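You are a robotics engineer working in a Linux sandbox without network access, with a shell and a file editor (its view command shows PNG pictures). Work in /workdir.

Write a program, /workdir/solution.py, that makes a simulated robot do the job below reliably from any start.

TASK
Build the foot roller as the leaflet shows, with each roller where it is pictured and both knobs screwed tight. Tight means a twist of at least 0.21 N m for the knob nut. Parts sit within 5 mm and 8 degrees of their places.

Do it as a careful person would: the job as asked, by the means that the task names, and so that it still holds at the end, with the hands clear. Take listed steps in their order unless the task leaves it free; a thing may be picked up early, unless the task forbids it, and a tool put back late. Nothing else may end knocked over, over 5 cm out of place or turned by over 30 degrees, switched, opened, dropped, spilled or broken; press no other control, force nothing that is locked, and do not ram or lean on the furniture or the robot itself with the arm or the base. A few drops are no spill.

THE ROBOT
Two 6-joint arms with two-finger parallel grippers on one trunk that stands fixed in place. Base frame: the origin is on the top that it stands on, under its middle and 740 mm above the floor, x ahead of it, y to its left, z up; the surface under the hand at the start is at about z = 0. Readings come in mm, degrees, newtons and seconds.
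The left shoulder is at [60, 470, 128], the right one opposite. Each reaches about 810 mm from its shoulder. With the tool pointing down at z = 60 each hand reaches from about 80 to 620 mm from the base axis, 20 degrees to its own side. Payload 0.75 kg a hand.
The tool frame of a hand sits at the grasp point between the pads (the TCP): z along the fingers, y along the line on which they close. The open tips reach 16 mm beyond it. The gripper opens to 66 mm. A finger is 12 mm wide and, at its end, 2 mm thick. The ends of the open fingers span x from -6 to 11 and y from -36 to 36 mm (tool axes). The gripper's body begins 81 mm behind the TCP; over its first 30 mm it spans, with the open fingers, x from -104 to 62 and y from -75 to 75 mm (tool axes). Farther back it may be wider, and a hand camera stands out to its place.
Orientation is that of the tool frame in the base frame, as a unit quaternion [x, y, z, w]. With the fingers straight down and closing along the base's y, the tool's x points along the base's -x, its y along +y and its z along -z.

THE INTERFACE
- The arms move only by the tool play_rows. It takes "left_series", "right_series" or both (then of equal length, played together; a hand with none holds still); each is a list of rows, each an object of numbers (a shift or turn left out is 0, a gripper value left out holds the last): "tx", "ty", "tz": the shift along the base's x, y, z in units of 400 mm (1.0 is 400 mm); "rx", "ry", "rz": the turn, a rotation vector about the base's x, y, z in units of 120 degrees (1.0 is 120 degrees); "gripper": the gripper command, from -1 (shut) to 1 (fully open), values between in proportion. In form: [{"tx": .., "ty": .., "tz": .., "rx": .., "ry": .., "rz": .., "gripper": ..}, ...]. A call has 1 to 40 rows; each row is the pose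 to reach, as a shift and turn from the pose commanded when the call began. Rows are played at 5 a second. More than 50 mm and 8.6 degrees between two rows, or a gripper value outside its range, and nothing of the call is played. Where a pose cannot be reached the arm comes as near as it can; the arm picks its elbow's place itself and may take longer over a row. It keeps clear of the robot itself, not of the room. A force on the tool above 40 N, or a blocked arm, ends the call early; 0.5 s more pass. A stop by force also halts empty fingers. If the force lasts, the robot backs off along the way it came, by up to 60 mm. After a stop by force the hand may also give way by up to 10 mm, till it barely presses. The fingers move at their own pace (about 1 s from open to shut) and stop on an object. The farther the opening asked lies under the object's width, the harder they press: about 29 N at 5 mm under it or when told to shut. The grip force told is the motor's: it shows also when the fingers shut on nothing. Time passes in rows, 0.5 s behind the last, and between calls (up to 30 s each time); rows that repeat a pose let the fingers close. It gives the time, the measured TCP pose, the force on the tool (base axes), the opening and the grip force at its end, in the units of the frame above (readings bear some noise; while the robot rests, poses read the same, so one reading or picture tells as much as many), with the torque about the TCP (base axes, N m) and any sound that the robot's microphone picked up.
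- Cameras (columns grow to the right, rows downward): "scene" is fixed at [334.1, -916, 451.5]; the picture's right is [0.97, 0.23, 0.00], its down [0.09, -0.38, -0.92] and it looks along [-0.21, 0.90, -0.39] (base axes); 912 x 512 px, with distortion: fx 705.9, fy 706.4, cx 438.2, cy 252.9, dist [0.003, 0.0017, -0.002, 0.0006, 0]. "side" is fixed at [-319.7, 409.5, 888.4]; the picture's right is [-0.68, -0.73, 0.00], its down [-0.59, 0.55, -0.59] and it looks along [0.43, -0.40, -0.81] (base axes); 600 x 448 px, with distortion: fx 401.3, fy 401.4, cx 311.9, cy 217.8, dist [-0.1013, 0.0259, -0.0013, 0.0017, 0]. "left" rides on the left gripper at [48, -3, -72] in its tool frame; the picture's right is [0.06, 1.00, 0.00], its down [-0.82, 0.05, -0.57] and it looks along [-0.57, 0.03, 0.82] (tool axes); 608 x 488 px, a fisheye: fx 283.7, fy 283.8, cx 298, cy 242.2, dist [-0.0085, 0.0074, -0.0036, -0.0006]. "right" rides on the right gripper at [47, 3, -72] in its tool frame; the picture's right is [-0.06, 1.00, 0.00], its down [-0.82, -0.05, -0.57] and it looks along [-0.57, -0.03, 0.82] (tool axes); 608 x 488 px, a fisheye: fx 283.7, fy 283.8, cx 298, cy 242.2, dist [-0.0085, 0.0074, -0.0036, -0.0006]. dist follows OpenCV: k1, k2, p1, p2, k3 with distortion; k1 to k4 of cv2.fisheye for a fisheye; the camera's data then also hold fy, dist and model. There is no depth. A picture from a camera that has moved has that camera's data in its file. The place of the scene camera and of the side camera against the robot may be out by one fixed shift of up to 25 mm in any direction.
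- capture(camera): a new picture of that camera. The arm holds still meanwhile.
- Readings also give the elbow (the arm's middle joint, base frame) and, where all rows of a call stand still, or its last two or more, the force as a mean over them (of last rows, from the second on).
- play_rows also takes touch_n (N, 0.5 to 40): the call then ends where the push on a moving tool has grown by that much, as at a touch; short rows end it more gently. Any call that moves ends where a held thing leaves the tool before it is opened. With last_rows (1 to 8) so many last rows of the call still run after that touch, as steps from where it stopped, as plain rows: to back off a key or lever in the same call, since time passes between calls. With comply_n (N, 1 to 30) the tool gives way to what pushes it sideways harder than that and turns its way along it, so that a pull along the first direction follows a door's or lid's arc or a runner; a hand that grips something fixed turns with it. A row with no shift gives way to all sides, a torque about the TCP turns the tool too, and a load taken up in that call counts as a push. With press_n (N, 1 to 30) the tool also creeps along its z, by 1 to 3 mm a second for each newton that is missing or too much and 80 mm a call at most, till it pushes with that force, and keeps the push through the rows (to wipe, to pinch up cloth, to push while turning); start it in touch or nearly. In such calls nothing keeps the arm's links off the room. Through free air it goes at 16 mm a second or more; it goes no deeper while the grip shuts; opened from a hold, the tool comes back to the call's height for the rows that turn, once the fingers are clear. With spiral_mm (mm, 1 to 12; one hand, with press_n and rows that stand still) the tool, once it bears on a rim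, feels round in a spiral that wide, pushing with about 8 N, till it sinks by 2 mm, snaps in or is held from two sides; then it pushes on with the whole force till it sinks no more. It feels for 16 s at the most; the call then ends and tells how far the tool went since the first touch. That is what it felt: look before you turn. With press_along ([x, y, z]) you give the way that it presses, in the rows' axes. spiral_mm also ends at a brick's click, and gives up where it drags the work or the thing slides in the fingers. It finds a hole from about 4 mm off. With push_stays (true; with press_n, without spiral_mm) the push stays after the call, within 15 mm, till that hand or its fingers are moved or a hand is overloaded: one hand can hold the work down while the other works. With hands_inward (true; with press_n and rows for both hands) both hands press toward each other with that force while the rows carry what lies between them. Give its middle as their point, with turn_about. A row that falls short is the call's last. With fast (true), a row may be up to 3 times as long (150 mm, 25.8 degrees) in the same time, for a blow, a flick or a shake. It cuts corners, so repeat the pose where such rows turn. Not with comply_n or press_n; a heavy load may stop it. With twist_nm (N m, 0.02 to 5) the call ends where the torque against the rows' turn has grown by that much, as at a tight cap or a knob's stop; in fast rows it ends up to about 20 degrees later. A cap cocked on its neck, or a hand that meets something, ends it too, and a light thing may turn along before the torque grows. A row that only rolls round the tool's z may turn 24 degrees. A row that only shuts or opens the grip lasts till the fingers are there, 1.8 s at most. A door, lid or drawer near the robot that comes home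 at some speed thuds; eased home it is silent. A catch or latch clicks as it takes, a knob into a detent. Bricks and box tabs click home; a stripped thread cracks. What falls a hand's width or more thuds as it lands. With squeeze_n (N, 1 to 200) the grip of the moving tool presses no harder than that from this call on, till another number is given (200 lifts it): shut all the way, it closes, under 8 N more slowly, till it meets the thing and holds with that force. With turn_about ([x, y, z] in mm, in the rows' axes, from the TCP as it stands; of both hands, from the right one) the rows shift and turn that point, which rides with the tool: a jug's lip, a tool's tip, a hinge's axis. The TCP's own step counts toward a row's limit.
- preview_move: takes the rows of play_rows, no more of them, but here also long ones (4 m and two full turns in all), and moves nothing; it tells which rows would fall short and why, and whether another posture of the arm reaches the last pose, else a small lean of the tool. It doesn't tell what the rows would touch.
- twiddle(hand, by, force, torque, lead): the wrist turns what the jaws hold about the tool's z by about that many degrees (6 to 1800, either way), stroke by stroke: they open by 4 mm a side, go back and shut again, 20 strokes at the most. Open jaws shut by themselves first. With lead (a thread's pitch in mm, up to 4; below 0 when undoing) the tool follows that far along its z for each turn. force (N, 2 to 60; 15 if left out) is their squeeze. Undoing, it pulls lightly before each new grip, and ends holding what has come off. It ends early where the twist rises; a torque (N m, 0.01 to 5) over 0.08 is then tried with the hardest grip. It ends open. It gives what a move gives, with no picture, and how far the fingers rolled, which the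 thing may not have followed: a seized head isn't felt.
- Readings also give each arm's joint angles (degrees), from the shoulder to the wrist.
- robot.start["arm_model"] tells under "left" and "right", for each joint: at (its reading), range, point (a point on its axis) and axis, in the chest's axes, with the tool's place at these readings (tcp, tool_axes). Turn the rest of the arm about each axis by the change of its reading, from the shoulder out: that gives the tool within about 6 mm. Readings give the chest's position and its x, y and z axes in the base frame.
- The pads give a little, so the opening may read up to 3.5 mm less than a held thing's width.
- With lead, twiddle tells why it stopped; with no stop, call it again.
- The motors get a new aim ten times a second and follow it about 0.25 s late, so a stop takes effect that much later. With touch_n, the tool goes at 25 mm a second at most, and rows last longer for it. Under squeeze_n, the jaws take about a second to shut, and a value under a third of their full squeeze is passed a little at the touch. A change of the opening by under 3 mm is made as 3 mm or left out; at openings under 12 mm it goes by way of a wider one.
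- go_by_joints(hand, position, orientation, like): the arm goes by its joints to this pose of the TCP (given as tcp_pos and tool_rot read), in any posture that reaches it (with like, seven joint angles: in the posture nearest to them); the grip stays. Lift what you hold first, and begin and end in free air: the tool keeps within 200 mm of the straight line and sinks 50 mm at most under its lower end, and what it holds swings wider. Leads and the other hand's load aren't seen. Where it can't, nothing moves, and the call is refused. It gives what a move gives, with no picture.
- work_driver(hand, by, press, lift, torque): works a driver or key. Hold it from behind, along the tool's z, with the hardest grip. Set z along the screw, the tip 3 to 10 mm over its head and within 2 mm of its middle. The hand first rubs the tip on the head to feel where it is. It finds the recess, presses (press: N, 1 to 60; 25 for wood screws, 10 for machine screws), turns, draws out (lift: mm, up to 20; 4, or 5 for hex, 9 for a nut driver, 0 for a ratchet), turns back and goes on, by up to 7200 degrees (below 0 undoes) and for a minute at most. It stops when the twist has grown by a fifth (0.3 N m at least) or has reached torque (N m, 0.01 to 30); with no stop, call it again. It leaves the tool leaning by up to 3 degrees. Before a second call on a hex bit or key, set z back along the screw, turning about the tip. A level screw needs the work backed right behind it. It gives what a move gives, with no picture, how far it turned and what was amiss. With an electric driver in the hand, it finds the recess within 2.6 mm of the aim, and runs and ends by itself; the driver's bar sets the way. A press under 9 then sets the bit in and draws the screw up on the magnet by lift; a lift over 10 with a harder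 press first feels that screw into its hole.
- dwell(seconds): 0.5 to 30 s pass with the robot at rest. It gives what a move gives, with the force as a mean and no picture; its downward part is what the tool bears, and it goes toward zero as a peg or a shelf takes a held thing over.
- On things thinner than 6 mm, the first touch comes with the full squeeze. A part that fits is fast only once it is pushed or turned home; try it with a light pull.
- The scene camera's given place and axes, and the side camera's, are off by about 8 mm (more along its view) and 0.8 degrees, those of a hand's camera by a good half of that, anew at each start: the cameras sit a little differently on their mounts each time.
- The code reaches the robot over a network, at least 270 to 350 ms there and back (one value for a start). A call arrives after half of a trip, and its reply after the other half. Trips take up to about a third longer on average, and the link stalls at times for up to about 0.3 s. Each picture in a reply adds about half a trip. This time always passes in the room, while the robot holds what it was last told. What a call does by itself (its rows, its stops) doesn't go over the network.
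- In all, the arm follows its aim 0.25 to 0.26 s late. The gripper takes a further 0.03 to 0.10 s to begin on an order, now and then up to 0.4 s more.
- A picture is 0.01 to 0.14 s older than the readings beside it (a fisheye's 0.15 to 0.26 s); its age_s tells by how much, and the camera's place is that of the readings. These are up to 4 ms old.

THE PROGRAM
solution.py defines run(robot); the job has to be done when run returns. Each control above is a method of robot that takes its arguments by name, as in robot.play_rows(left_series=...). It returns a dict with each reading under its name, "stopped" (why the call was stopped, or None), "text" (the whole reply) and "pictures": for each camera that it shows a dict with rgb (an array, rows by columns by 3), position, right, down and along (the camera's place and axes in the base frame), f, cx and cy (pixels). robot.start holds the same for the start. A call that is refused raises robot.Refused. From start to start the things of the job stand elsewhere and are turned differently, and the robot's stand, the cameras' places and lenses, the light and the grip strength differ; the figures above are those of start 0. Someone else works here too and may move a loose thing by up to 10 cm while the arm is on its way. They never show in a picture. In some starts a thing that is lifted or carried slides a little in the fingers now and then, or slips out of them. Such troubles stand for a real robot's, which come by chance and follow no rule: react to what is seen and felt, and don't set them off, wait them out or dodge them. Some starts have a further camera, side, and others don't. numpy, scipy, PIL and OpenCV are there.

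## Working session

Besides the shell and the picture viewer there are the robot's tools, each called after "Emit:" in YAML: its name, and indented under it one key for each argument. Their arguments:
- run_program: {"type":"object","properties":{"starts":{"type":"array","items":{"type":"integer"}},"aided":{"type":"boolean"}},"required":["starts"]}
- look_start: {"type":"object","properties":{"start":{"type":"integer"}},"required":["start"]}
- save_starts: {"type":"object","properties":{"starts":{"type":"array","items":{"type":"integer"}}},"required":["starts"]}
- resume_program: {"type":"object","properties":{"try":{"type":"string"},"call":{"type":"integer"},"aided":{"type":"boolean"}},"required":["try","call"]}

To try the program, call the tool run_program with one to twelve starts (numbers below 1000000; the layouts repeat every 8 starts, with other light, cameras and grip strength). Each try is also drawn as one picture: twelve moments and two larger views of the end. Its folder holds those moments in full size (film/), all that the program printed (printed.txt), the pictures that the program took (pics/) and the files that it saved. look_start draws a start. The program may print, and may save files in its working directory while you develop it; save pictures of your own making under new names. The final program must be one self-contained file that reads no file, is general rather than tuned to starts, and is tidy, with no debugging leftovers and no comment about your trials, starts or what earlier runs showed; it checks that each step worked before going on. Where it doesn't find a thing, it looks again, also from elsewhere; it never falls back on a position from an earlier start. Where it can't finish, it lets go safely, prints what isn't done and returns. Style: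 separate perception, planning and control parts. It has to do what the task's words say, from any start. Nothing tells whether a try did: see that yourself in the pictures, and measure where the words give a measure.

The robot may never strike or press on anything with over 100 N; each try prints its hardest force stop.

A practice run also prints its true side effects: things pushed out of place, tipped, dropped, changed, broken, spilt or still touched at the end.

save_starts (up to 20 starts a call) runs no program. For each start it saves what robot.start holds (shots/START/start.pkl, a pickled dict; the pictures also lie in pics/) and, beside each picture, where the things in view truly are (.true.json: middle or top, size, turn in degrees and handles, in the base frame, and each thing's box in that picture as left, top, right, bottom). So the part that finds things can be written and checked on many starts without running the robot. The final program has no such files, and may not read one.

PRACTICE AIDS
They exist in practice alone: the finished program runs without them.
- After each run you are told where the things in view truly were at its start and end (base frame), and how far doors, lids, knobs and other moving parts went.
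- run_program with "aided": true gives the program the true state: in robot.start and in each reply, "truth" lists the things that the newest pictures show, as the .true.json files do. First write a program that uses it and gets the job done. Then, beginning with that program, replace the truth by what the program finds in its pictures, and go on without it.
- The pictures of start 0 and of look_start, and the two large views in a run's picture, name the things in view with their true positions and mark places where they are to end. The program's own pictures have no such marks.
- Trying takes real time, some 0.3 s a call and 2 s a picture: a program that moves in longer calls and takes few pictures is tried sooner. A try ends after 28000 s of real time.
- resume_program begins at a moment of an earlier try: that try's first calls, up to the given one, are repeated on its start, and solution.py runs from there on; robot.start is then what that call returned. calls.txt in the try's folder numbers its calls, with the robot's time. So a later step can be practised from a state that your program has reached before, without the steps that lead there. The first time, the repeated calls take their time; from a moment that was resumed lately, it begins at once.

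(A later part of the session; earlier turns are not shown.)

```bash
cd /workdir; sed -n 470,520p runs/021_start126/calls.txt | cut -c1-230; cat dev/mont.py; sed -n 75,305p src/i_choose.py
```

```text
470 1067.9 s capture
471 1072.6 s play_rows
472 1074.3 s play_rows
473 1080.8 s play_rows
474 1081.2 s capture
475 1086.9 s play_rows
476 1087.4 s capture
477 1093.1 s play_rows
478 1094.4 s play_rows
479 1100.2 s play_rows
480 1100.6 s capture
481 1118.5 s play_rows
482 1118.9 s capture
483 1124.7 s play_rows
484 1125.1 s capture
485 1129.2 s play_rows
486 1129.5 s capture
487 1134.4 s play_rows
488 1141.0 s play_rows
489 1141.4 s capture
490 1147.1 s play_rows
491 1147.5 s capture
492 1153.3 s play_rows
493 1154.6 s play_rows
494 1160.4 s play_rows
495 1160.9 s capture
496 1179.8 s play_rows
497 1180.2 s capture
498 1185.9 s play_rows
499 1186.3 s capture
500 1190.4 s play_rows
501 1190.8 s capture
502 1195.6 s play_rows
503 1202.2 s play_rows
504 1202.5 s capture
505 1208.2 s play_rows
506 1208.6 s capture
507 1214.5 s play_rows
508 1215.8 s play_rows
509 1221.6 s play_rows
510 1222.1 s capture
511 1240.8 s play_rows
512 1241.2 s capture
513 1247.0 s play_rows
514 1247.3 s capture
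515 1251.4 s play_rows
516 1251.9 s capture
517 1256.6 s play_rows
518 1263.1 s play_rows
519 1263.5 s capture
520 1269.2 s play_rows
import sys
from PIL import Image, ImageDraw
def mont(files,out,cols=3,scale=1.0):
    ims=[Image.open(f).convert('RGB') if isinstance(f,str) else Image.fromarray(f) for f in files]
    w=int(max(i.width for i in ims)*scale);h=int(max(i.height for i in ims)*scale)
    rows=(len(ims)+cols-1)//cols
    im=Image.new('RGB',(w*cols,h*rows))
    for k,a in enumerate(ims):
        a=a.resize((int(a.width*scale),int(a.height*scale)),Image.LANCZOS)
        if isinstance(files[k],str): ImageDraw.Draw(a).text((2,2),files[k].split('/')[-1],fill=(255,255,0))
        im.paste(a,((k%cols)*w,(k//cols)*h))
    im.save(out)
if __name__=='__main__':
    mont(sys.argv[4:],sys.argv[1],int(sys.argv[2]),float(sys.argv[3]))
    spin: float = 0.0
    height: float = 0.0       # at which the part is let go


def cheapest(choices):
    return min(choices, key=lambda choice: choice.cost, default=Choice())


def strain(room, poses):
    """How awkward these tool poses are; infinite if one is out of reach or lacks room."""
    postures = [room.joints(pose) for pose in poses]
    if any(q is None for q in postures) or np.abs(np.diff(postures, axis=0)).max(initial=0) > 90:
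        return np.inf
    gap, span = min(room.gap(q) for q in postures), max(room.span(q) for q in postures)
    if gap < 1.5:
        return np.inf
    return (max(11 - gap, 0) / 3) ** 2 + (max(span - 530, 0) / 35) ** 2 + (np.mean(postures, 0)[5] / 110) ** 2


def distrust(scene, pose):
    """The added cost of a tool pose like one that has failed before."""
    return 5.0 * sum(norm(difference(pose, mishap)) < 28 for mishap in scene.mishaps)


def upright_grips(kind):
    """Ways to hold an upright part: the cost, and its pose in the tool's axes."""
    handling = HANDLING[kind]
    sides = {CHEEK: ((0, 0), (0, 180)), NUT: ((0, 30), (1, 15), (1, 45), (2.5, 0))}.get(kind, ((0, 0),))
    for (cost, spin), lean in itertools.product(sides, handling.leans):
        yield cost + ((lean - handling.leans[0]) / 12) ** 2, inv(pointing_down((0, 0, handling.hold), spin, lean))


def choose_grasp(kinematics, scene, thing, grip, pose=None):
    """The best way to come by this grip: at the given pose, else from any side of an upright thing."""
    poses = [thing.pose @ turn(2, spin) @ inv(grip) for spin in GRIP_SPINS.get(thing.kind, YAWS)]
    wide, outward = HANDLING[thing.kind].opening, (thing.middle - kinematics.shoulder) * (1, 1, 0)
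    choices = []
    for opening, setback in itertools.product((wide, wide - 7), (0, 10, 20) if norm(outward) < 160 else (0,)):
        room, entry = Room(kinematics, scene.beside(thing), opening), shift(*setback * unit(outward))
        for tool in poses if pose is None else [pose]:
            lift = np.clip(225 - tool[2, 3], 40, 90)
            cost = strain(room, [entry @ raised(tool, lift * share) for share in (0, 0.22, 0.55, 1)])
            cost += (wide - opening) / 4 + (setback / 6) ** 2 + distrust(scene, tool)
            choices.append(Grasp(cost, tool, kinematics.hand, thing, grip, opening, entry))
        if cheapest(choices).cost < 2:
            break
    return cheapest(choices)


def hover_pose(room, tool, kind):
    """From the tool's pose at the mouth, the pose from which the camera sees the place."""
    ahead, aside, above = HANDLING[kind].hover
    across = unit(tool[:3, 1] * (1, 1, 0))
    poses = [shift(*(ahead * np.cross(across, UP) + side * aside * across + above * UP)) @ tool
             for side in ((-1, 1) if aside else (0,))]
    return min(poses, key=lambda pose: strain(room, [pose])) if aside else poses[0]


def choose_delivery(kinematics, scene, place, grip, load=None):
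    """The best turn of a held part about its place's axis, and how far down the hand can take it."""
    room = Room(kinematics, scene.beside(load), place.kind.width + 9)
    mouth, seat = HANDLING[place.kind].mouth, place.foot[2]
    entrance = place.pose(scene.frame, mouth + 8)[None, :3, 3]
    choices = []
    for spin in (0.0,) if place.kind is CHEEK else YAWS:
        tool = place.pose(scene.frame, mouth, spin) @ inv(grip)
        lowest = mouth - 24 if place.kind in ROLLERS else seat
        hover = hover_pose(room, tool, place.kind)
        cost = strain(room, [raised(tool, lowest - mouth), tool, hover]) + distrust(scene, tool)
        cost += sum(2 * room.solids.hide(entrance, (pose @ kinematics.true_mount)[:3, 3], 6).any()
                    for pose in (tool, hover))
        while cost < np.inf and lowest > seat + 2 and room.gap_at(raised(tool, lowest - 8 - mouth)) > 8:
            lowest = max(lowest - 8, seat + 2)
        choices.append(Delivery(cost + (lowest - seat) / 25, tool, spin, lowest))
    return cheapest(choices)


def choose_fetch(arms, scene, place):
    """The best hand, part and grasp for filling a place."""
    best = Choice()
    for (cost, grip), kinematics in itertools.product(upright_grips(place.kind), arms):
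        parts = [thing for thing in scene.unused(place.kind)
                 if thing.upright and norm(thing.foot - kinematics.shoulder) < 720]
        if cost > best.cost or not parts:
            continue
        cost += choose_delivery(kinematics, scene, place, grip).cost
        for thing in parts:
            if cost < best.cost - 0.2:
                grasp = choose_grasp(kinematics, scene, thing, grip)
                best = cheapest([best, replace(grasp, cost=cost + grasp.cost)])
    return best


def choose_tightening(arms, scene, place):
    """A grasp on the cheek's far end, and one for the other hand from which it can turn the nut."""
    cheek, nut, end = scene.all_of(CHEEK)[0], place.part, -np.sign(place.foot[0])
    nut_grip = inv(pointing_down((0, 0, HANDLING[NUT].hold), 30))
    pairs = []
    for helper, worker in itertools.permutations(arms):
        for along, lean in itertools.product((80, 95), (35, 45, 25)):
            steady = choose_grasp(helper, scene, cheek, inv(pointing_down((end * along, 0, 16), 90 + 90 * end, lean)))
            room = Room(worker, [*scene.beside(nut), Thing(GRIPPER, steady.pose)], HANDLING[NUT].opening)
            for spin in GRIP_SPINS[NUT] if steady.cost < np.inf else ():
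                tool = nut.pose @ turn(2, spin) @ inv(nut_grip)
                sweep = [raised(tool, 5) @ turn(2, angle) for angle in np.linspace(0, STROKE + 10, 6)]
                cost = strain(room, [raised(tool, 36)] + sweep) + distrust(scene, tool)
                cost += steady.cost + ((lean - 38) / 10) ** 2 + (along - 80) / 15
                pairs.append((steady, Grasp(cost, tool, worker.hand, nut, nut_grip, HANDLING[NUT].opening, np.eye(4))))
    return min(pairs, key=lambda pair: pair[1].cost, default=(Choice(), Choice()))


# ======================================================================================
# Planning: standing a fallen part up, or passing one on by way of the table
# ======================================================================================


def set_down_pose(kind, grip):
    """The tool's pose that has a held part on the table: upright if the grip allows, else on its side."""
    lean = heading(-grip[(2, 0), 2])
    tool = pointing_down((0, 0, 0), 0, lean if abs(lean) < 58 else lean - 90 * np.sign(lean))
    if abs(lean) < 58:
        tool = moved(tool, np.r_[0, 0, 0, swing((tool @ grip)[:3, 2], UP)])
    part = Thing(kind, tool @ grip)
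    return shift(*-part.core[:2], -part.heights.min()) @ tool


def tip_excess(tool):
    """How far the tool has to go back along its z for the fingertips to clear the table."""
    return (2.5 - apply(tool, [(-6, 0, 16), (6, 0, 16)])[:, 2].min()) / -tool[2, 2]


def righting_grasps(thing):
    """Ways to take a fallen part: the cost, the tool's pose and the grip.  Leaning fingers can tip it up."""
    if thing.kind is CHEEK:
        return
    stances = [thing.pose]
    if thing.kind in ROUND:
        stances.append(thing.pose @ shift(0, 0, thing.kind.height) @ turn(0, 180))
    for stance in stances:
        tilt = angle_between(stance[:3, 2], UP)
        yaws = [heading(stance[:3, 2])] if tilt < 160 else heading(stance[:3, 1]) + GRIP_SPINS[NUT]
        half, level = min(tilt, 90) / 2, max(90 - tilt, 0)
        ways = [(0, 0, -half), (1, 0, 7 - half)] + [(25, 0, level), (25, 180, -level)] * bool(tilt < 160)
        offsets = (0, 22, -22) if thing.kind is AXLE else (0,)
        for yaw, (cost, about, lean), offset in itertools.product(yaws, ways, offsets):
            tool = pointing_down(thing.core + offset * stance[:3, 2], yaw + about, lean)
            back = max(tip_excess(tool), tip_excess(set_down_pose(thing.kind, inv(tool) @ stance)) + 1, 4)
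            tool = tool @ shift(0, 0, -back)
            yield cost + abs(offset) / 5, tool, inv(tool) @ stance


def free_spots(kinematics, scene, load, goal):
    """Spots on the table within reach, with their costs: the best have room and are near the goal."""
    x, y, _ = kinematics.shoulder
    table = cv2.convexHull(np.float32([*scene.laid_out, (x, y), (x, -y), (0, 0)]))
    spots = np.array([(*spot, 10) for spot in itertools.product(range(-200, 500, 25), range(-475, 500, 25))
                      if cv2.pointPolygonTest(table, spot, True) > 10 and 180 < norm(np.subtract(spot, (x, y))) < 620])
    tall = Room(kinematics, [thing for thing in scene.things if thing.kind in (*STANDS, LEAFLET)], 0).solids
    costs = (norm(spots[:, :2] - goal[:2], axis=1) / 60 + (np.maximum(115 - tall.distance(spots), 0) / 16) ** 2
             + (np.maximum(65 - Solids(scene.beside(load)).distance(spots), 0) / 12) ** 2)
    return [(costs[k], spots[k, :2]) for k in np.argsort(costs)[:16]]


def choose_put_down(kinematics, scene, load, grip, goal):
    """Where and how turned to set a held part on the table, so that it can be taken again."""
    others, pose = scene.beside(load), set_down_pose(load.kind, grip)
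    room = Room(kinematics, others, HANDLING[load.kind].opening, load.kind, grip)
    empty = Room(kinematics, others, HANDLING[load.kind].opening)
    choices = []
    for (cost, spot), yaw in itertools.product(free_spots(kinematics, scene, load, goal), YAWS[::2]):
        tool = standing(*spot, yaw) @ pose
        cost += strain(room, [raised(tool, 5), raised(tool, 50)]) + distrust(scene, tool)
        part = Thing(load.kind, tool @ grip)
        if cost < np.inf and not part.upright:
            cost += min((extra + strain(empty, [raised(again, 5), raised(again, 90)])
                         for extra, again, _ in righting_grasps(part)), default=0)
        choices.append(Choice(cost, tool))
    return cheapest(choices)


def hemmed_in(arms, scene, places):
    """The nuts that stand too near the frame to be taken once it is built up."""
    later = Scene()
    later.things = [thing for thing in scene.things if thing.kind in (*STANDS, LEAFLET, NUT)]
    later.things += [Thing(p.kind, p.pose(scene.frame, p.foot[2])) for p in places if p.kind is not NUT]
    return [nut for nut in scene.unused(NUT) if nut.upright and not any(
        cost < 4.5 and cost + choose_grasp(kinematics, later, nut, grip).cost < 4.5
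        for (cost, grip), kinematics in itertools.product(upright_grips(NUT), arms))]


def choose_relay(arms, scene, parts, goal):
    """The best grasp on one of these parts for setting it down anew, handier for its goal."""
    choices = []
    for thing, kinematics in itertools.product(parts, arms):
        ways = [(cost, None, grip) for cost, grip in upright_grips(thing.kind)]
        for cost, tool, grip in ways if thing.upright else righting_grasps(thing):
            grasp = choose_grasp(kinematics, scene, thing, grip, tool)
            if grasp.cost < np.inf:
                choices.append((replace(grasp, cost=cost + grasp.cost), kinematics))
    return next((grasp for grasp, kinematics in sorted(choices, key=lambda pair: pair[0].cost)[:8]
                 if choose_put_down(kinematics, scene, grasp.thing, grasp.grip, goal).cost < np.inf), Choice())


# ======================================================================================
# Planning: where to look from
# ======================================================================================

# Views of the table: distance and bearing from the shoulder, height, and the tool's yaw, lean and roll.
SURVEY = ((260, 10, 270, 40, -5, 0), (320, 35, 255, -50, 0, 10), (330, 55, 255, 100, 0, 0),
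          (420, 58, 260, 60, 10, 0), (480, 72, 255, 10, 25, 0), (400, 80, 255, -50, 0, -5),
          (380, 66, 260, -110, 0, 0), (300, 92, 270, -45, 5, -10), (190, 100, 255, 30, -5, 10),
          (200, 62, 280, 0, -15, -8), (260, 70, 255, 0, 30, 0), (330, 62, 320, 0, 10, 0))
AT_REST = (260, 10, 275, 0, 0, 0)


def survey_pose(kinematics, distance, bearing, z, yaw, lean, roll):
    inward = -np.sign(kinematics.shoulder[1])
    spot = kinematics.shoulder[:2] + distance * turn(2, inward * bearing)[:2, 0]
    return pointing_down((*spot, z), inward * (bearing + yaw), lean, inward * roll)


def side_views(room, frame, place):
    """Tool poses from which the camera sees a place from either side of the frame."""
    for side in (90, -90):
        poses = [(place.pose(frame, 230, side + aside) @ pointing_down((-110, 0, 0), 0), aside)
                 for aside in range(-60, 61, 20)]
        best = cheapest(Choice(strain(room, [pose]) + (aside / 40) ** 2, pose) for pose, aside in poses)
        if best.cost < np.inf:
            yield best.pose
```

```bash
cd /workdir; python3 - <<'E'
from PIL import Image,ImageDraw
n=['476_right','480_right','482_right','489_right','504_left','511_left']
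M=Image.new('RGB',(608*3,488*2))
for i,k in enumerate(n):
    im=Image.open(f'runs/021_start126/pics/{k}.png').convert('RGB'); ImageDraw.Draw(im).text((5,5),k,fill='yellow'); M.paste(im,(i%3*608,i//3*488))
M.save('/tmp/m.png')
E
```

```text
(no output)
```

View /tmp/m.png

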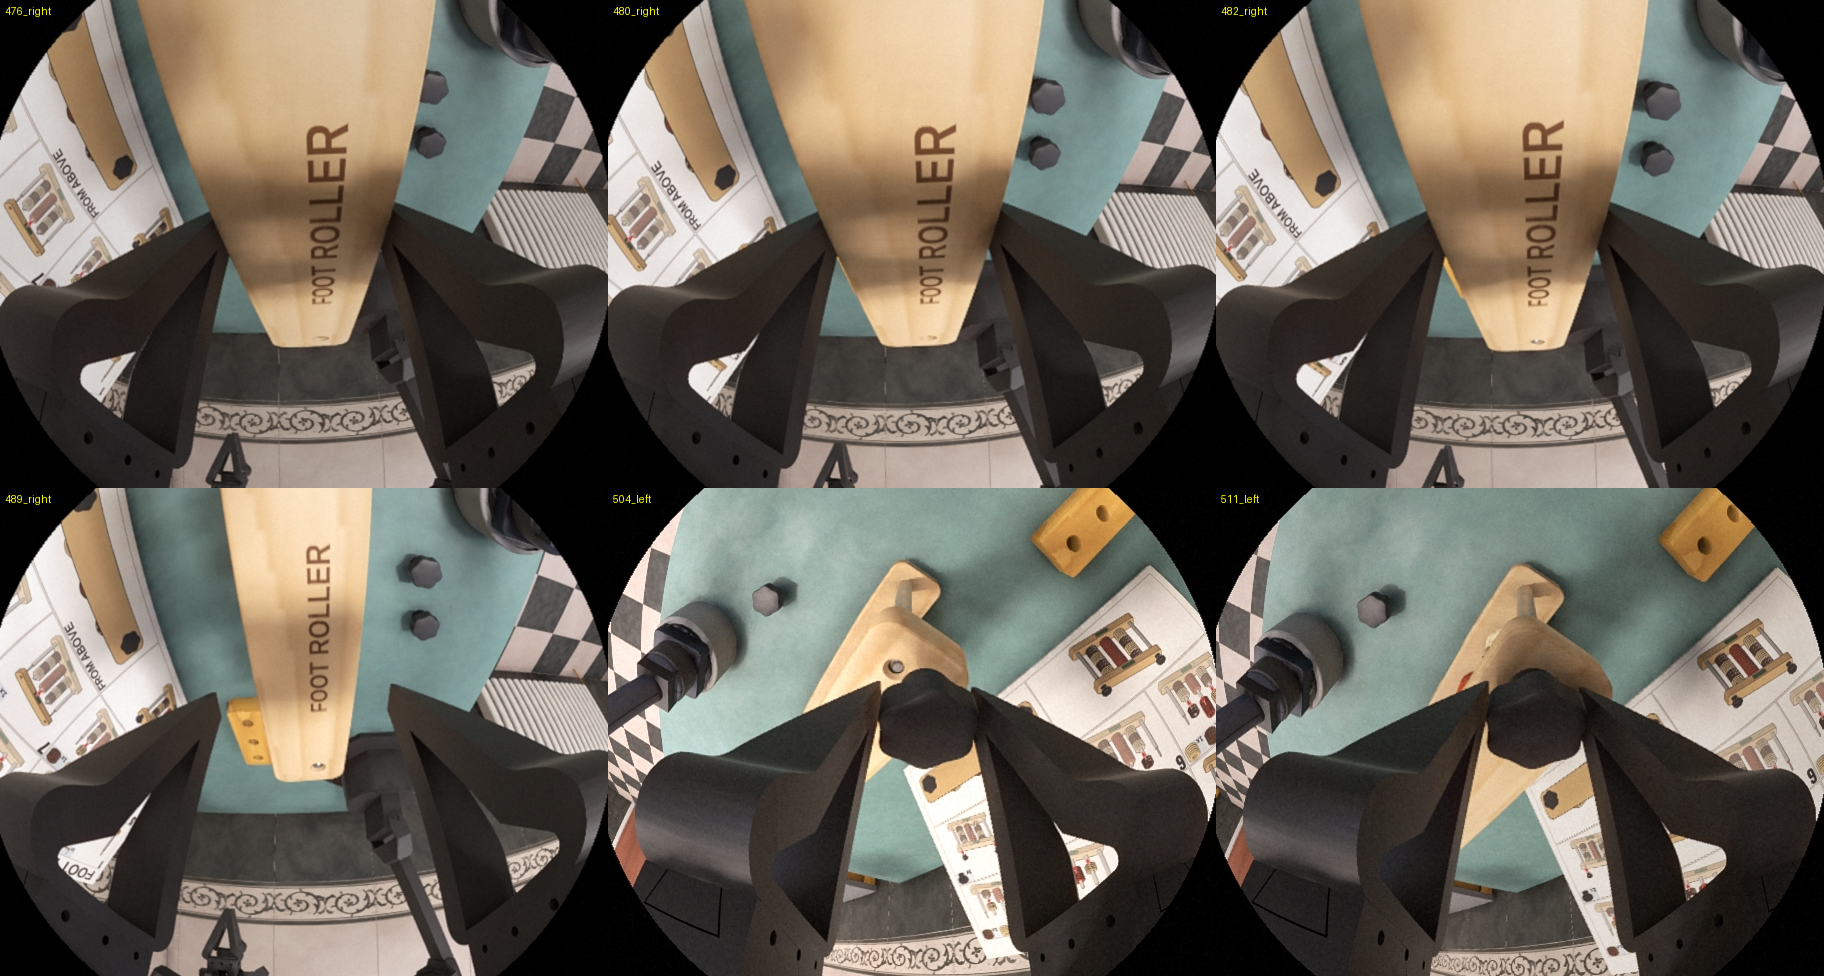

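```bash
cd /workdir/dev; cat S.py evalseat.py; cat ../src/e_fit.py; python3 build.py wrap.py
```

```text
import os
os.environ['OMP_NUM_THREADS']=os.environ['OPENBLAS_NUM_THREADS']='1'
import build,pickle,json,time,sys,glob
_f=f'/tmp/_sol{os.getpid()%4}.py'
open(_f,'w').write(build.source())
exec(compile(build.source(),_f,'exec'))
from mont import mont
np.set_printoptions(precision=2,suppress=True,linewidth=200)
cv2.setNumThreads(1)
def load_pic(f):
    p=json.load(open(f[:-4]+'.json')); p['rgb']=cv2.imread(f)[...,::-1].copy(); return p
def kin(st):
    start=pickle.load(open(f'/workdir/shots/{st}/start.pkl','rb')); K={h:make_kinematics(start,h) for h in HANDS}
    for h,e in pickle.load(open(f'/workdir/dev/err{st}.pkl','rb')).items(): K[h].set_errors(e)
    return K
def load_view(f,K,opening=66):
    h='left' if 'left' in f else 'right'; return View(load_pic(f),K[h],opening)
def rect(v,o,ex,ey,w,h,px=450,tick=5,title=''):
    s=px/w; a,b=np.meshgrid(np.arange(int(w*s))/s-w/2,h/2-np.arange(int(h*s))/s)
    u=v.project(np.array(o)+a[...,None]*ex+b[...,None]*ey).astype(np.float32)
    im=cv2.remap(v.rgb,u[...,0],u[...,1],cv2.INTER_CUBIC); g=im.copy()
    for t in np.arange(-int(w/2/tick),int(w/2/tick)+1)*tick:
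        x=int(round((t+w/2)*s)); cv2.line(g,(x,0),(x,im.shape[0]),(255,0,255) if t==0 else (0,0,255))
        for i in(g,im): cv2.putText(i,str(t),(x-8,10),0,.35,(255,255,0))
    for t in np.arange(-int(h/2/tick),int(h/2/tick)+1)*tick:
        y=int(round((h/2-t)*s)); cv2.line(g,(0,y),(im.shape[1],y),(255,0,255) if t==0 else (0,0,255))
        for i in(g,im): cv2.putText(i,str(t),(0,y+4),0,.35,(255,255,0))
    im=cv2.addWeighted(im,.75,g,.25,0); cv2.putText(im,title,(30,30),0,.5,(255,255,255)); return im
def top(v,o,w,h=None,yaw=0,**k):
    T=turn(2,yaw); return rect(v,o,T[:3,0],T[:3,1],w,h or w,**k)
def side(v,o,w,h=None,**k):
    return rect(v,o,unit(np.cross(np.array(o)-v.eye,UP)),UP,w,h or w,**k)
def survey(d):
    c=pickle.load(open(d+'/cal.pkl','rb')); K={h:Kinematics(h,c["sh"][h]) for h in HANDS}
    for h in HANDS: K[h].mount=c["mount"][h]; K[h].camera_bias=c.get("bias",{}).get(h,np.zeros(3))
    for h in HANDS: K[h].set_errors(c['err'][h])
    fs=[f for f in sorted(glob.glob(d+'/pics/*.png')) if '/000_' not in f][:24]
    for h in HANDS: K[h].camera_cast=colour_cast([load_pic(f) for f in fs if h in f])
    V=[load_view(f,K) for f in fs]
    return K,V,c
RUNS=[f'/workdir/runs/009_start{s}' for s in (0,2,3,12,13,14,15)]
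def truths(st):
    th={}
    for f in glob.glob(f'/workdir/shots/{st%8}/pics/*.true.json'):
        for t in json.load(open(f))['things']: th[(t['name'],tuple(t['centre']))]=t
    return list(th.values())
KIND={k.name:k for k in (AXLE,NUT,RIBBED,KNOBBED,LONG,CHEEK)}; KIND['roller frame']=FRAME
def draw(v,things,others=(),px=380,pad=12,at=None,rad=None,title=''):
    E=[Edges(t,v,Solids([o for o in others if o is not t]) if [o for o in others if o is not t] else None,np.eye(4),np.zeros(6),0) for t in things]
    E=[e for e in E if e.count]
    U=np.concatenate([e.pixels for e in E]) if E else np.array([[60.,0],[548,488]])
    c=(U.max(0)+U.min(0))/2 if at is None else v.project(at); r=rad or (U.max(0)-U.min(0)).max()/2+pad; s=px/(2*r)
    M=np.array([[s,0,px/2-s*c[0]],[0,s,px/2-s*c[1]]]); im=cv2.warpAffine(v.rgb,M,(px,px),flags=cv2.INTER_CUBIC)
    for e in E:
        g=(e.worth*np.exp(-.25*(e.places/e.blur[:,None])**2)).max(1)
        for u,k in zip(e.pixels,g): cv2.circle(im,((u-c)*s+px/2).round().astype(int),1,(0,0,255) if k>.35 else (255,0,0),-1)
    cv2.putText(im,title,(3,12),0,.42,(0,0,0),3); cv2.putText(im,title,(3,12),0,.42,(255,255,0)); return im
def vec(p): return np.r_[p[:3,3],heading(p[:3,0]),angle_between(p[:3,2],UP)]
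def near_views(V,p,n):
    V=[v for v in V if sample(v.free,v.project(p)[None])[0]]
    return sorted(V,key=lambda v:norm(v.eye-p))[:n]

KINDS={k.name:k for k in (AXLE,NUT,RIBBED,KNOBBED,LONG,CHEEK,FRAME,RACK,LEAFLET,GRIPPER)}
class Run:
    def __init__(s,d):
        s.d=d=d if d.startswith('/') else '/workdir/runs/'+d; s.c=c=pickle.load(open(d+'/cal.pkl','rb'))
        s.K={}
        for h in HANDS:
            k=s.K[h]=Kinematics(h,c['sh'][h]); k.mount=c['mount'][h]; k.camera_bias=c.get('bias',{}).get(h,np.zeros(3)); k.set_errors(c['err'][h])
        fs=sorted([f for f in glob.glob(d+'/pics/*.png') if '/000_' not in f],key=lambda f:int(os.path.basename(f).split('_')[0]))
        for h in HANDS:
            if 'cast' in c: s.K[h].camera_cast=c['cast'][h]
            elif not os.environ.get('NOCAST'): s.K[h].camera_cast=colour_cast([load_pic(f) for f in fs[:24] if h in f])
        s.files=dict(zip(sorted(c['views']),fs[len(fs)-len(c['views']):] if len(fs)>len(c['views']) else fs)); s.fits=c['fits']
    def view(s,n):
        h,o=s.c['views'][n]; v=View(load_pic(s.files[n]),s.K[h],o); v.n=n; return v
    def things(s,dump):
        T=[Thing(KINDS[k],p) for k,p,_ in dump]
        for t,(_,_,c) in zip(T,dump): t.carrier=next((x for x in T if x.kind.name==c),None)
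        return T
    def scene(s,dump):
        sc=Scene(); sc.things=s.things(dump); sc.laid_out=[t.foot[:2] for t in sc.things if t.kind in KIT]; return sc
def terr(t,truth):
    c=[x for x in truth or [] if x['name'].endswith(t.kind.name)]
    return min((t.middle-x['centre'] for x in c),key=norm,default=None)
LAY=['013_start0','013_start1','009_start2','013_start3','009_start12','013_start5','009_start14','009_start15']
def layout(k):
    d=LAY[k]; c=pickle.load(open(f'/workdir/runs/{d}/cal.pkl','rb')); K={h:Kinematics(h,c["sh"][h]) for h in HANDS}
    for h in HANDS: K[h].mount=c["mount"][h]; K[h].set_errors(c['err'][h])
    dump,hull=pickle.load(open(f'/workdir/dev/scenes/scene_{d}.pkl','rb')); sc=Scene(); sc.things=Run.things(None,dump); sc.laid_out=list(np.reshape(hull,(-1,2))); return K,sc
from S import *
import S
_f=fit; L=[]
def f2(*a,**k): r=_f(*a,**k); L.append(r); return r
S.fit=f2
def test(sc,t,vs):
    L.clear(); ok=sc.track_seated(t,vs); r=max(L,key=lambda r:r.evidence); return f"{'Y' if ok else 'n'} {r.support:.2f}/{r.count} c{colour_share(replace(t,pose=r.pose),vs,sc.beside(t)):.2f}"
for d in sys.argv[1:]:
    R=Run(d); st=R.c['states']; ns=sorted(st); P=leaflet_places()
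    K,V,_=survey(R.d); sc=R.scene(st[ns[0]]['things'])
    print(d,'rack',[test(sc,a,best_views(V,a.top,5)) for a in sc.all_of(AXLE)],'empty frame',[test(sc,t,best_views(V,t.top,5)) for t in [Thing(AXLE,p.pose(sc.frame,5)) for p in P[:3]]])
    last=0
    for n in ns:
        k=sum(st[n]['done'])
        if k==last or n not in R.files: continue
        last=k; sc=R.scene(st[n]['things']); p=P[k-1]; v=R.view(n)
        t=min(sc.all_of(p.kind),key=lambda t:norm(t.foot-p.pose(sc.frame,p.foot[2])[:3,3])); sc.things.remove(t)
        L.clear(); ok=sc.track(sc.frame,[v]); fr=f'frame {ok} {L[-1].support:.2f}/{L[-1].count}'
        t=Thing(p.kind,p.pose(sc.frame,p.foot[2]),sc.frame); a=test(sc,t,[v]); sc.things.append(t)
        nxt=[q for q in P[k:] if q.foot[:2]==p.foot[:2]][:1]+[q for q in P[k:k+1]]
        print('  ',n,p.name,fr,'|',a,len(best_views([v],t.top,5)),'| absent',[(q.kind.name[:4],test(sc,Thing(q.kind,q.pose(sc.frame,q.foot[2])),[v])) for q in nxt])
# ======================================================================================
# Perception: fitting a thing's outline to pictures
# ======================================================================================

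# Colours pale from shade to glare.  Each is given, at these levels of log(green), by log(red / green),
# log(green / blue) and how common that level is for it; last comes the scatter of the two ratios.
LEVELS = (4.0, 4.7, 5.05, 5.3, 5.55)
COLOURS = {
    "table": ((-0.17, -0.19, -0.19, -0.19, -0.14), (0.05, 0.04, 0.03, 0.01, 0), (0.1, 0.7, 1, 1, 0.3), 0.047),
    "wood": ((0.24, 0.15, 0.13, 0.1, 0.02), (0.43, 0.29, 0.26, 0.22, 0.1), (0.1, 0.3, 0.6, 1, 2), 0.065),
    "yellow": ((0.33, 0.29, 0.25, 0.19, 0.1), (0.7, 0.65, 0.62, 0.56, 0.4), (0.2, 0.6, 1, 1, 0.3), 0.085),
    "brown": ((0.35, 0.35, 0.26, 0.15, 0.06), (0.25, 0.22, 0.15, 0.08, 0.03), (1, 1, 0.7, 0.2, 0.02), 0.075),
    "red": ((0.72, 0.66, 0.48, 0.31, 0.1), (0.35, 0.3, 0.17, 0.11, 0.05), (1, 1, 0.5, 0.2, 0.01), 0.09),
    "grey": ((0.02, 0.02, 0.01, 0, 0), (0, -0.01, 0, 0, 0), (1, 1, 0.4, 0.05, 0.01), 0.05),
    "steel": ((0, 0, 0, 0, 0), (0, 0, 0.01, 0.01, 0), (0.02, 0.1, 0.6, 1, 1), 0.055)}


def likeness(rgb):
    """For each pixel, the share that each known colour has in explaining it."""
    red, green, blue = np.moveaxis(np.log(np.asarray(rgb, np.float32) + 8), -1, 0)
    shares = []
    for *curves, scatter in COLOURS.values():
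        reddish, yellowish, common = (np.interp(green, LEVELS, curve) for curve in curves)
        miss = (red - green - reddish) ** 2 + (green - blue - yellowish) ** 2
        shares.append(common / np.square(np.square(1 + miss / (6 * scatter ** 2))))
    return dict(zip(COLOURS, shares / np.sum(shares, axis=0)))


def colour_cast(pictures):
    """A camera's excess of log(red), log(green) and log(blue), judged by the table top."""
    pixels = np.concatenate([np.reshape(picture["rgb"][::8, ::8], (-1, 3)) for picture in pictures])
    table = pixels[np.argsort(-likeness(pixels)["table"])[:len(pixels) // 5]]
    red, green, blue = np.log(table + 8.0).T
    reddish, yellowish = (np.interp(green, LEVELS, curve) for curve in COLOURS["table"][:2])
    return np.clip([np.median(red - green - reddish), 0, np.median(blue - green + yellowish)], -0.15, 0.15)


def sample(image, pixels):
    pixels = np.asarray(pixels, np.float32)
    grid = pixels.reshape(len(pixels), -1, 2)
    return cv2.remap(image, grid, None, cv2.INTER_LINEAR).reshape(pixels.shape[:-1] + image.shape[2:])


def outlines(thing, view):
    """Closed curves along which the picture should show edges: points, piece, colour, roughness."""
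    for number, piece in enumerate(thing.kind.pieces):
        corners = silhouette(apply(thing.pose, piece.points), view.eye)
        dense = np.linspace(corners, np.roll(corners, -1, axis=0), 6, axis=1).reshape(-1, 3)
        run = np.r_[0, np.cumsum(norm(np.diff(view.project(dense), axis=0), axis=1))]
        stops = np.linspace(0, run[-1], int(np.clip(run[-1] / 3, 16, 260)), endpoint=False)
        yield np.array([np.interp(stops, run, c) for c in dense.T]).T, number, piece.colour, piece.rough
    eye = apply(inv(thing.pose), view.eye)
    if thing.kind is AXLE and norm(view.eye - thing.top) < 200:
        rod, angles = AXLE.pieces[0], np.radians(heading(eye) + np.linspace(-70, 70, 14))
        arc = np.c_[np.cos(angles), np.sin(angles), np.ones(len(angles))]
        chamfer = np.r_[arc * (rod.radius, rod.radius, rod.high - rod.bevel),
                        arc[::-1] * (rod.radius - rod.bevel, rod.radius - rod.bevel, rod.high)]
        yield apply(thing.pose, chamfer), 0, rod.colour, rod.rough
    for hole in thing.kind.holes:
        sight = eye - hole.centre
        steep, scale = hole.facing * unit(sight)[2], view.focal[0] / norm(sight)
        radii = {hole.radius} if steep > 0.45 else set()
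        if steep > 0.2 and (hole.mouth - hole.radius) * scale > 3.5:
            radii.add(hole.mouth)
        for radius in radii:
            count = int(np.clip(3 * radius * scale, 10, 50))
            angles = np.arange(count) * 2 * np.pi / count
            ring = np.c_[radius * np.cos(angles), radius * np.sin(angles),
                         np.full(count, 0.8 * hole.facing * (radius - hole.mouth))]
            yield apply(thing.pose, ring + hole.centre), 0, "hole", 0.15


class Edges:
    """The edges that one picture shows near a thing's expected outline."""

    def __init__(self, thing, view, others, frame, spread, reach):
        curves = list(outlines(thing, view))
        sizes = [len(curve[0]) for curve in curves]
        points = np.concatenate([curve[0] for curve in curves])
        owners, colours, rough = (np.repeat([c[k] for c in curves], sizes) for k in (1, 2, 3))
        pixels, normals = view.project(points), []
        for loop in np.split(pixels, np.cumsum(sizes)[:-1]):
            normal = unit(np.roll(loop, -1, axis=0) - np.roll(loop, 1, axis=0))[:, ::-1] * (1, -1)
            normals.append(normal * np.sign(np.sum(normal * (loop - loop.mean(0)))))
        toward = unit(view.eye - points)
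        hidden = Solids([thing]).hide(points + toward, view.eye, 0.0)
        hidden[owners, np.arange(len(owners))] = False
        seen = (sample(view.free, pixels) > 0) & ~hidden.any(0)
        if others is not None:
            seen &= ~others.hide(points + 2 * toward, view.eye, 0.6).any(0)
        self.count = seen.sum()
        if not self.count:
            return
        points, self.pixels, self.normals = points[seen], pixels[seen], np.concatenate(normals)[seen]
        local = apply(inv(frame), points)
        self.slopes = np.stack([((view.project(apply(frame @ from_vector(v), local)) - self.pixels)
                                 * self.normals).sum(1) * 100 for v in np.diag(spread) / 100], axis=1)
        self.blur = np.hypot(0.7, rough[seen] * view.focal[0] / norm(points - view.eye, axis=1))
        width = int(np.clip(reach * norm(self.slopes, axis=1).max(), 0, 40) + 3 * self.blur.max()) + 5
        self._find(view, colours[seen], np.arange(-width, width + 1))

    def _find(self, view, colours, steps):
        """Along each normal, keep the likeliest edges: where they lie and what they are worth."""
        grid = self.pixels[:, None] + self.normals[:, None] * steps[:, None]
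        along = self.normals[:, None, ::-1] * (1, -1)
        strips = np.mean([sample(view.rgb, grid + along * k) for k in range(-2, 3)], axis=0)
        change = ndimage.gaussian_filter1d(strips, 0.7, axis=1, order=1)
        change = norm(change @ [[0.33, 1.2, 0.0], [0.34, -1.2, 1.0], [0.33, 0.0, -1.0]], axis=-1)
        worth = change / (change + 0.018 * (ndimage.uniform_filter1d(strips.mean(-1), 5, axis=1) + 40))
        for colour, share in likeness(strips).items():
            mine = colours == colour
            if colour != "steel" and mine.any():
                inside, outside = np.roll(share[mine], 2, axis=1), np.roll(share[mine], -3, axis=1)
                worth[mine] *= (0.3 + 0.7 * inside) * (1 - 0.5 * outside)
        before, after = np.roll(change, 1, axis=1), np.roll(change, -1, axis=1)
        worth *= (change > before) & (change >= after) & (sample(view.free, grid) > 0)
        worth[:, :2] = worth[:, -3:] = 0
        places = steps + np.clip((after - before) / (4 * change - 2 * before - 2 * after + 1e-6), -1, 1)
        best = np.argsort(-worth, axis=1)[:, :10]
        self.places, self.worth = (np.take_along_axis(a, best, axis=1) for a in (places, worth))


@dataclass
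class Fit:
    """A fitted pose; support is the share of the outline that the pictures bear out."""

    pose: np.ndarray
    support: float = 0.0
    count: int = 0

    @property
    def evidence(self):
        return self.count * (self.support - 0.35)


def search(slopes, places, worth, blur):
    """The change of pose, in units of its spread, that lays most outline points on edges."""
    chance = np.random.default_rng(0)
    few = chance.permutation(len(slopes))[:350]
    slopes, places, worth, blur = slopes[few], places[few], worth[few], blur[few]
    steps, rows = np.arange(-100, 101, dtype=np.float32) / 2, np.arange(len(few))[:, None]

    def table(widening):
        gaps = (steps - places[..., None].astype(np.float32)) / np.hypot(blur, widening)[:, None, None]
        return (worth[..., None] / (1 + gaps ** 2 / 2)).max(1)

    def scores(trials, values):
        columns = np.clip(2 * slopes @ trials.T + 100.5, 0, 200).astype(int)
        return values[rows, columns].sum(0) - 0.4 * (trials ** 2).sum(1)

    active = norm(slopes, axis=0) > 0
    leaders = np.zeros((1, 6))
    for scatter in (1.2, 0.45, 0.2):
        values = table(0.12 * scatter * norm(slopes, axis=1))
        trials = np.r_[leaders, leaders[chance.integers(len(leaders), size=700)]
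                       + scatter * active * chance.normal(size=(700, 6))]
        leaders = trials[np.argsort(-scores(trials, values))[:12]]
    best, values = leaders[0], table(0.5)
    strengths, ways = np.linalg.eigh(slopes.T @ slopes)
    for way in list(ways.T[strengths > 1e-6][::-1]) * 2:
        trials = best + np.linspace(-1, 1, 61)[:, None] ** 3 * 2.5 * way
        best = trials[scores(trials, values).argmax()]
    return best


def fit(thing, views, spread, others=(), frame=None):
    """Lay a thing's outline on the pictures' edges.

    The spread tells how far it may be shifted along and turned about the axes of the frame, which
    by default are the base's, at the thing's middle.  The others may hide parts of it.
    """
    frame = shift(*thing.middle) if frame is None else frame
    others = [other for other in others if other is not thing]
    others = Solids(others) if others else None
    spread, change, pose = np.asarray(spread, float), np.zeros(6), thing.pose
    for reach in (2.5, 0.3, 0.0):
        found = [Edges(replace(thing, pose=pose), view, others, frame @ shift(*(change * spread)[:3]),
                       spread, reach) for view in views]
        found = [edges for edges in found if edges.count]
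        if sum(edges.count for edges in found) < 12:
            return Fit(thing.pose)
        slopes, places, worth, blur = (np.concatenate([getattr(edges, name) for edges in found])
                                       for name in ("slopes", "places", "worth", "blur"))
        step = search(slopes, places, worth, blur) if reach > 1 else np.zeros(6)
        for widening in (1.6, 1.3, 1.0, 1.0):
            gaps = places - (slopes @ step)[:, None]
            near = worth * np.exp(-0.25 * (gaps / (widening * blur[:, None])) ** 2)
            weight = near * worth / (near.sum(1, keepdims=True) + 0.15) / (1.5 * blur[:, None]) ** 2
            step += np.linalg.solve(slopes.T * weight.sum(1) @ slopes + np.eye(6),
                                    slopes.T @ (weight * gaps).sum(1) - change - step)
        change += step
        pose = frame @ from_vector(change * spread) @ inv(frame) @ thing.pose
    return Fit(pose, near.max(1).mean(), len(near))
```

Emit:
run_program:
  starts: [126]
  aided: true

```text
start 126: the program ran to its end; ended at 1523 s after 715 calls; force stops 0; side effects: none; picture: runs/022_start126/film.png
truly, at the start (base frame, mm): roller frame middle [183.0, 72.0, 82.0], turned -91.0 degrees; axle middle [267.0, 389.0, 73.0], turned -91.0 degrees; axle middle [266.0, 343.0, 73.0], turned -91.0 degrees; axle middle [266.0, 297.0, 73.0], turned -91.0 degrees; ribbed roller middle [-22.0, 168.0, 14.0], turned -113.0 degrees; knobbed roller middle [100.0, 23.0, 14.0], turned -58.0 degrees; knobbed roller middle [91.0, -107.0, 14.0], turned -122.0 degrees; ribbed roller middle [76.0, 345.0, 14.0], turned -110.0 degrees; ribbed roller middle [163.0, 231.0, 14.0], turned -107.0 degrees; knobbed roller middle [175.0, -93.0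, 14.0], turned -83.0 degrees; knobbed roller middle [166.0, -174.0, 14.0], turned -103.0 degrees; ribbed roller middle [185.0, 296.0, 14.0], turned -68.0 degrees; long roller middle [234.0, 458.0, 27.0], turned -113.0 degrees; long roller middle [58.0, -243.0, 27.0], turned -70.0 degrees; top cheek middle [262.0, -185.0, 10.0], turned -86.0 degrees; knob nut middle [58.0, 155.0, 13.0], turned -108.0 degrees
truly, at the end (base frame, mm): roller frame middle [179.0, 73.0, 82.0], turned -90.0 degrees; axle middle [188.0, 73.0, 73.0], turned -136.0 degrees; axle middle [188.0, 125.0, 73.0], turned -122.0 degrees; axle middle [188.0, 21.0, 73.0], turned -92.0 degrees; ribbed roller middle [188.0, 124.0, 88.0], turned -98.0 degrees; knobbed roller middle [187.0, 21.0, 34.0], turned 33.0 degrees; knobbed roller middle [188.0, 124.0, 61.0], turned -107.0 degrees; ribbed roller middle [189.0, 21.0, 115.0], turned 26.0 degrees; ribbed roller middle [188.0, 124.0, 34.0], turned 176.0 degrees; knobbed roller middle [188.0, 21.0, 88.0], turned -36.0 degrees; knobbed roller middle [189.0, 124.0, 115.0], turned -119.0 degrees; ribbed roller middle [188.0, 21.0, 61.0], turned -78.0 degrees; long roller middle [189.0, 73.0, 47.0], turned 170.0 degrees; long roller middle [188.0, 72.0, 101.0], turned -85.0 degrees; top cheek middle [179.0, 74.0, 141.0], turned -90.0 degrees; knob nut middle [174.0, 170.0, 164.0], turned -99.0 degrees
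The foot roller is built and both knobs are tight.
```

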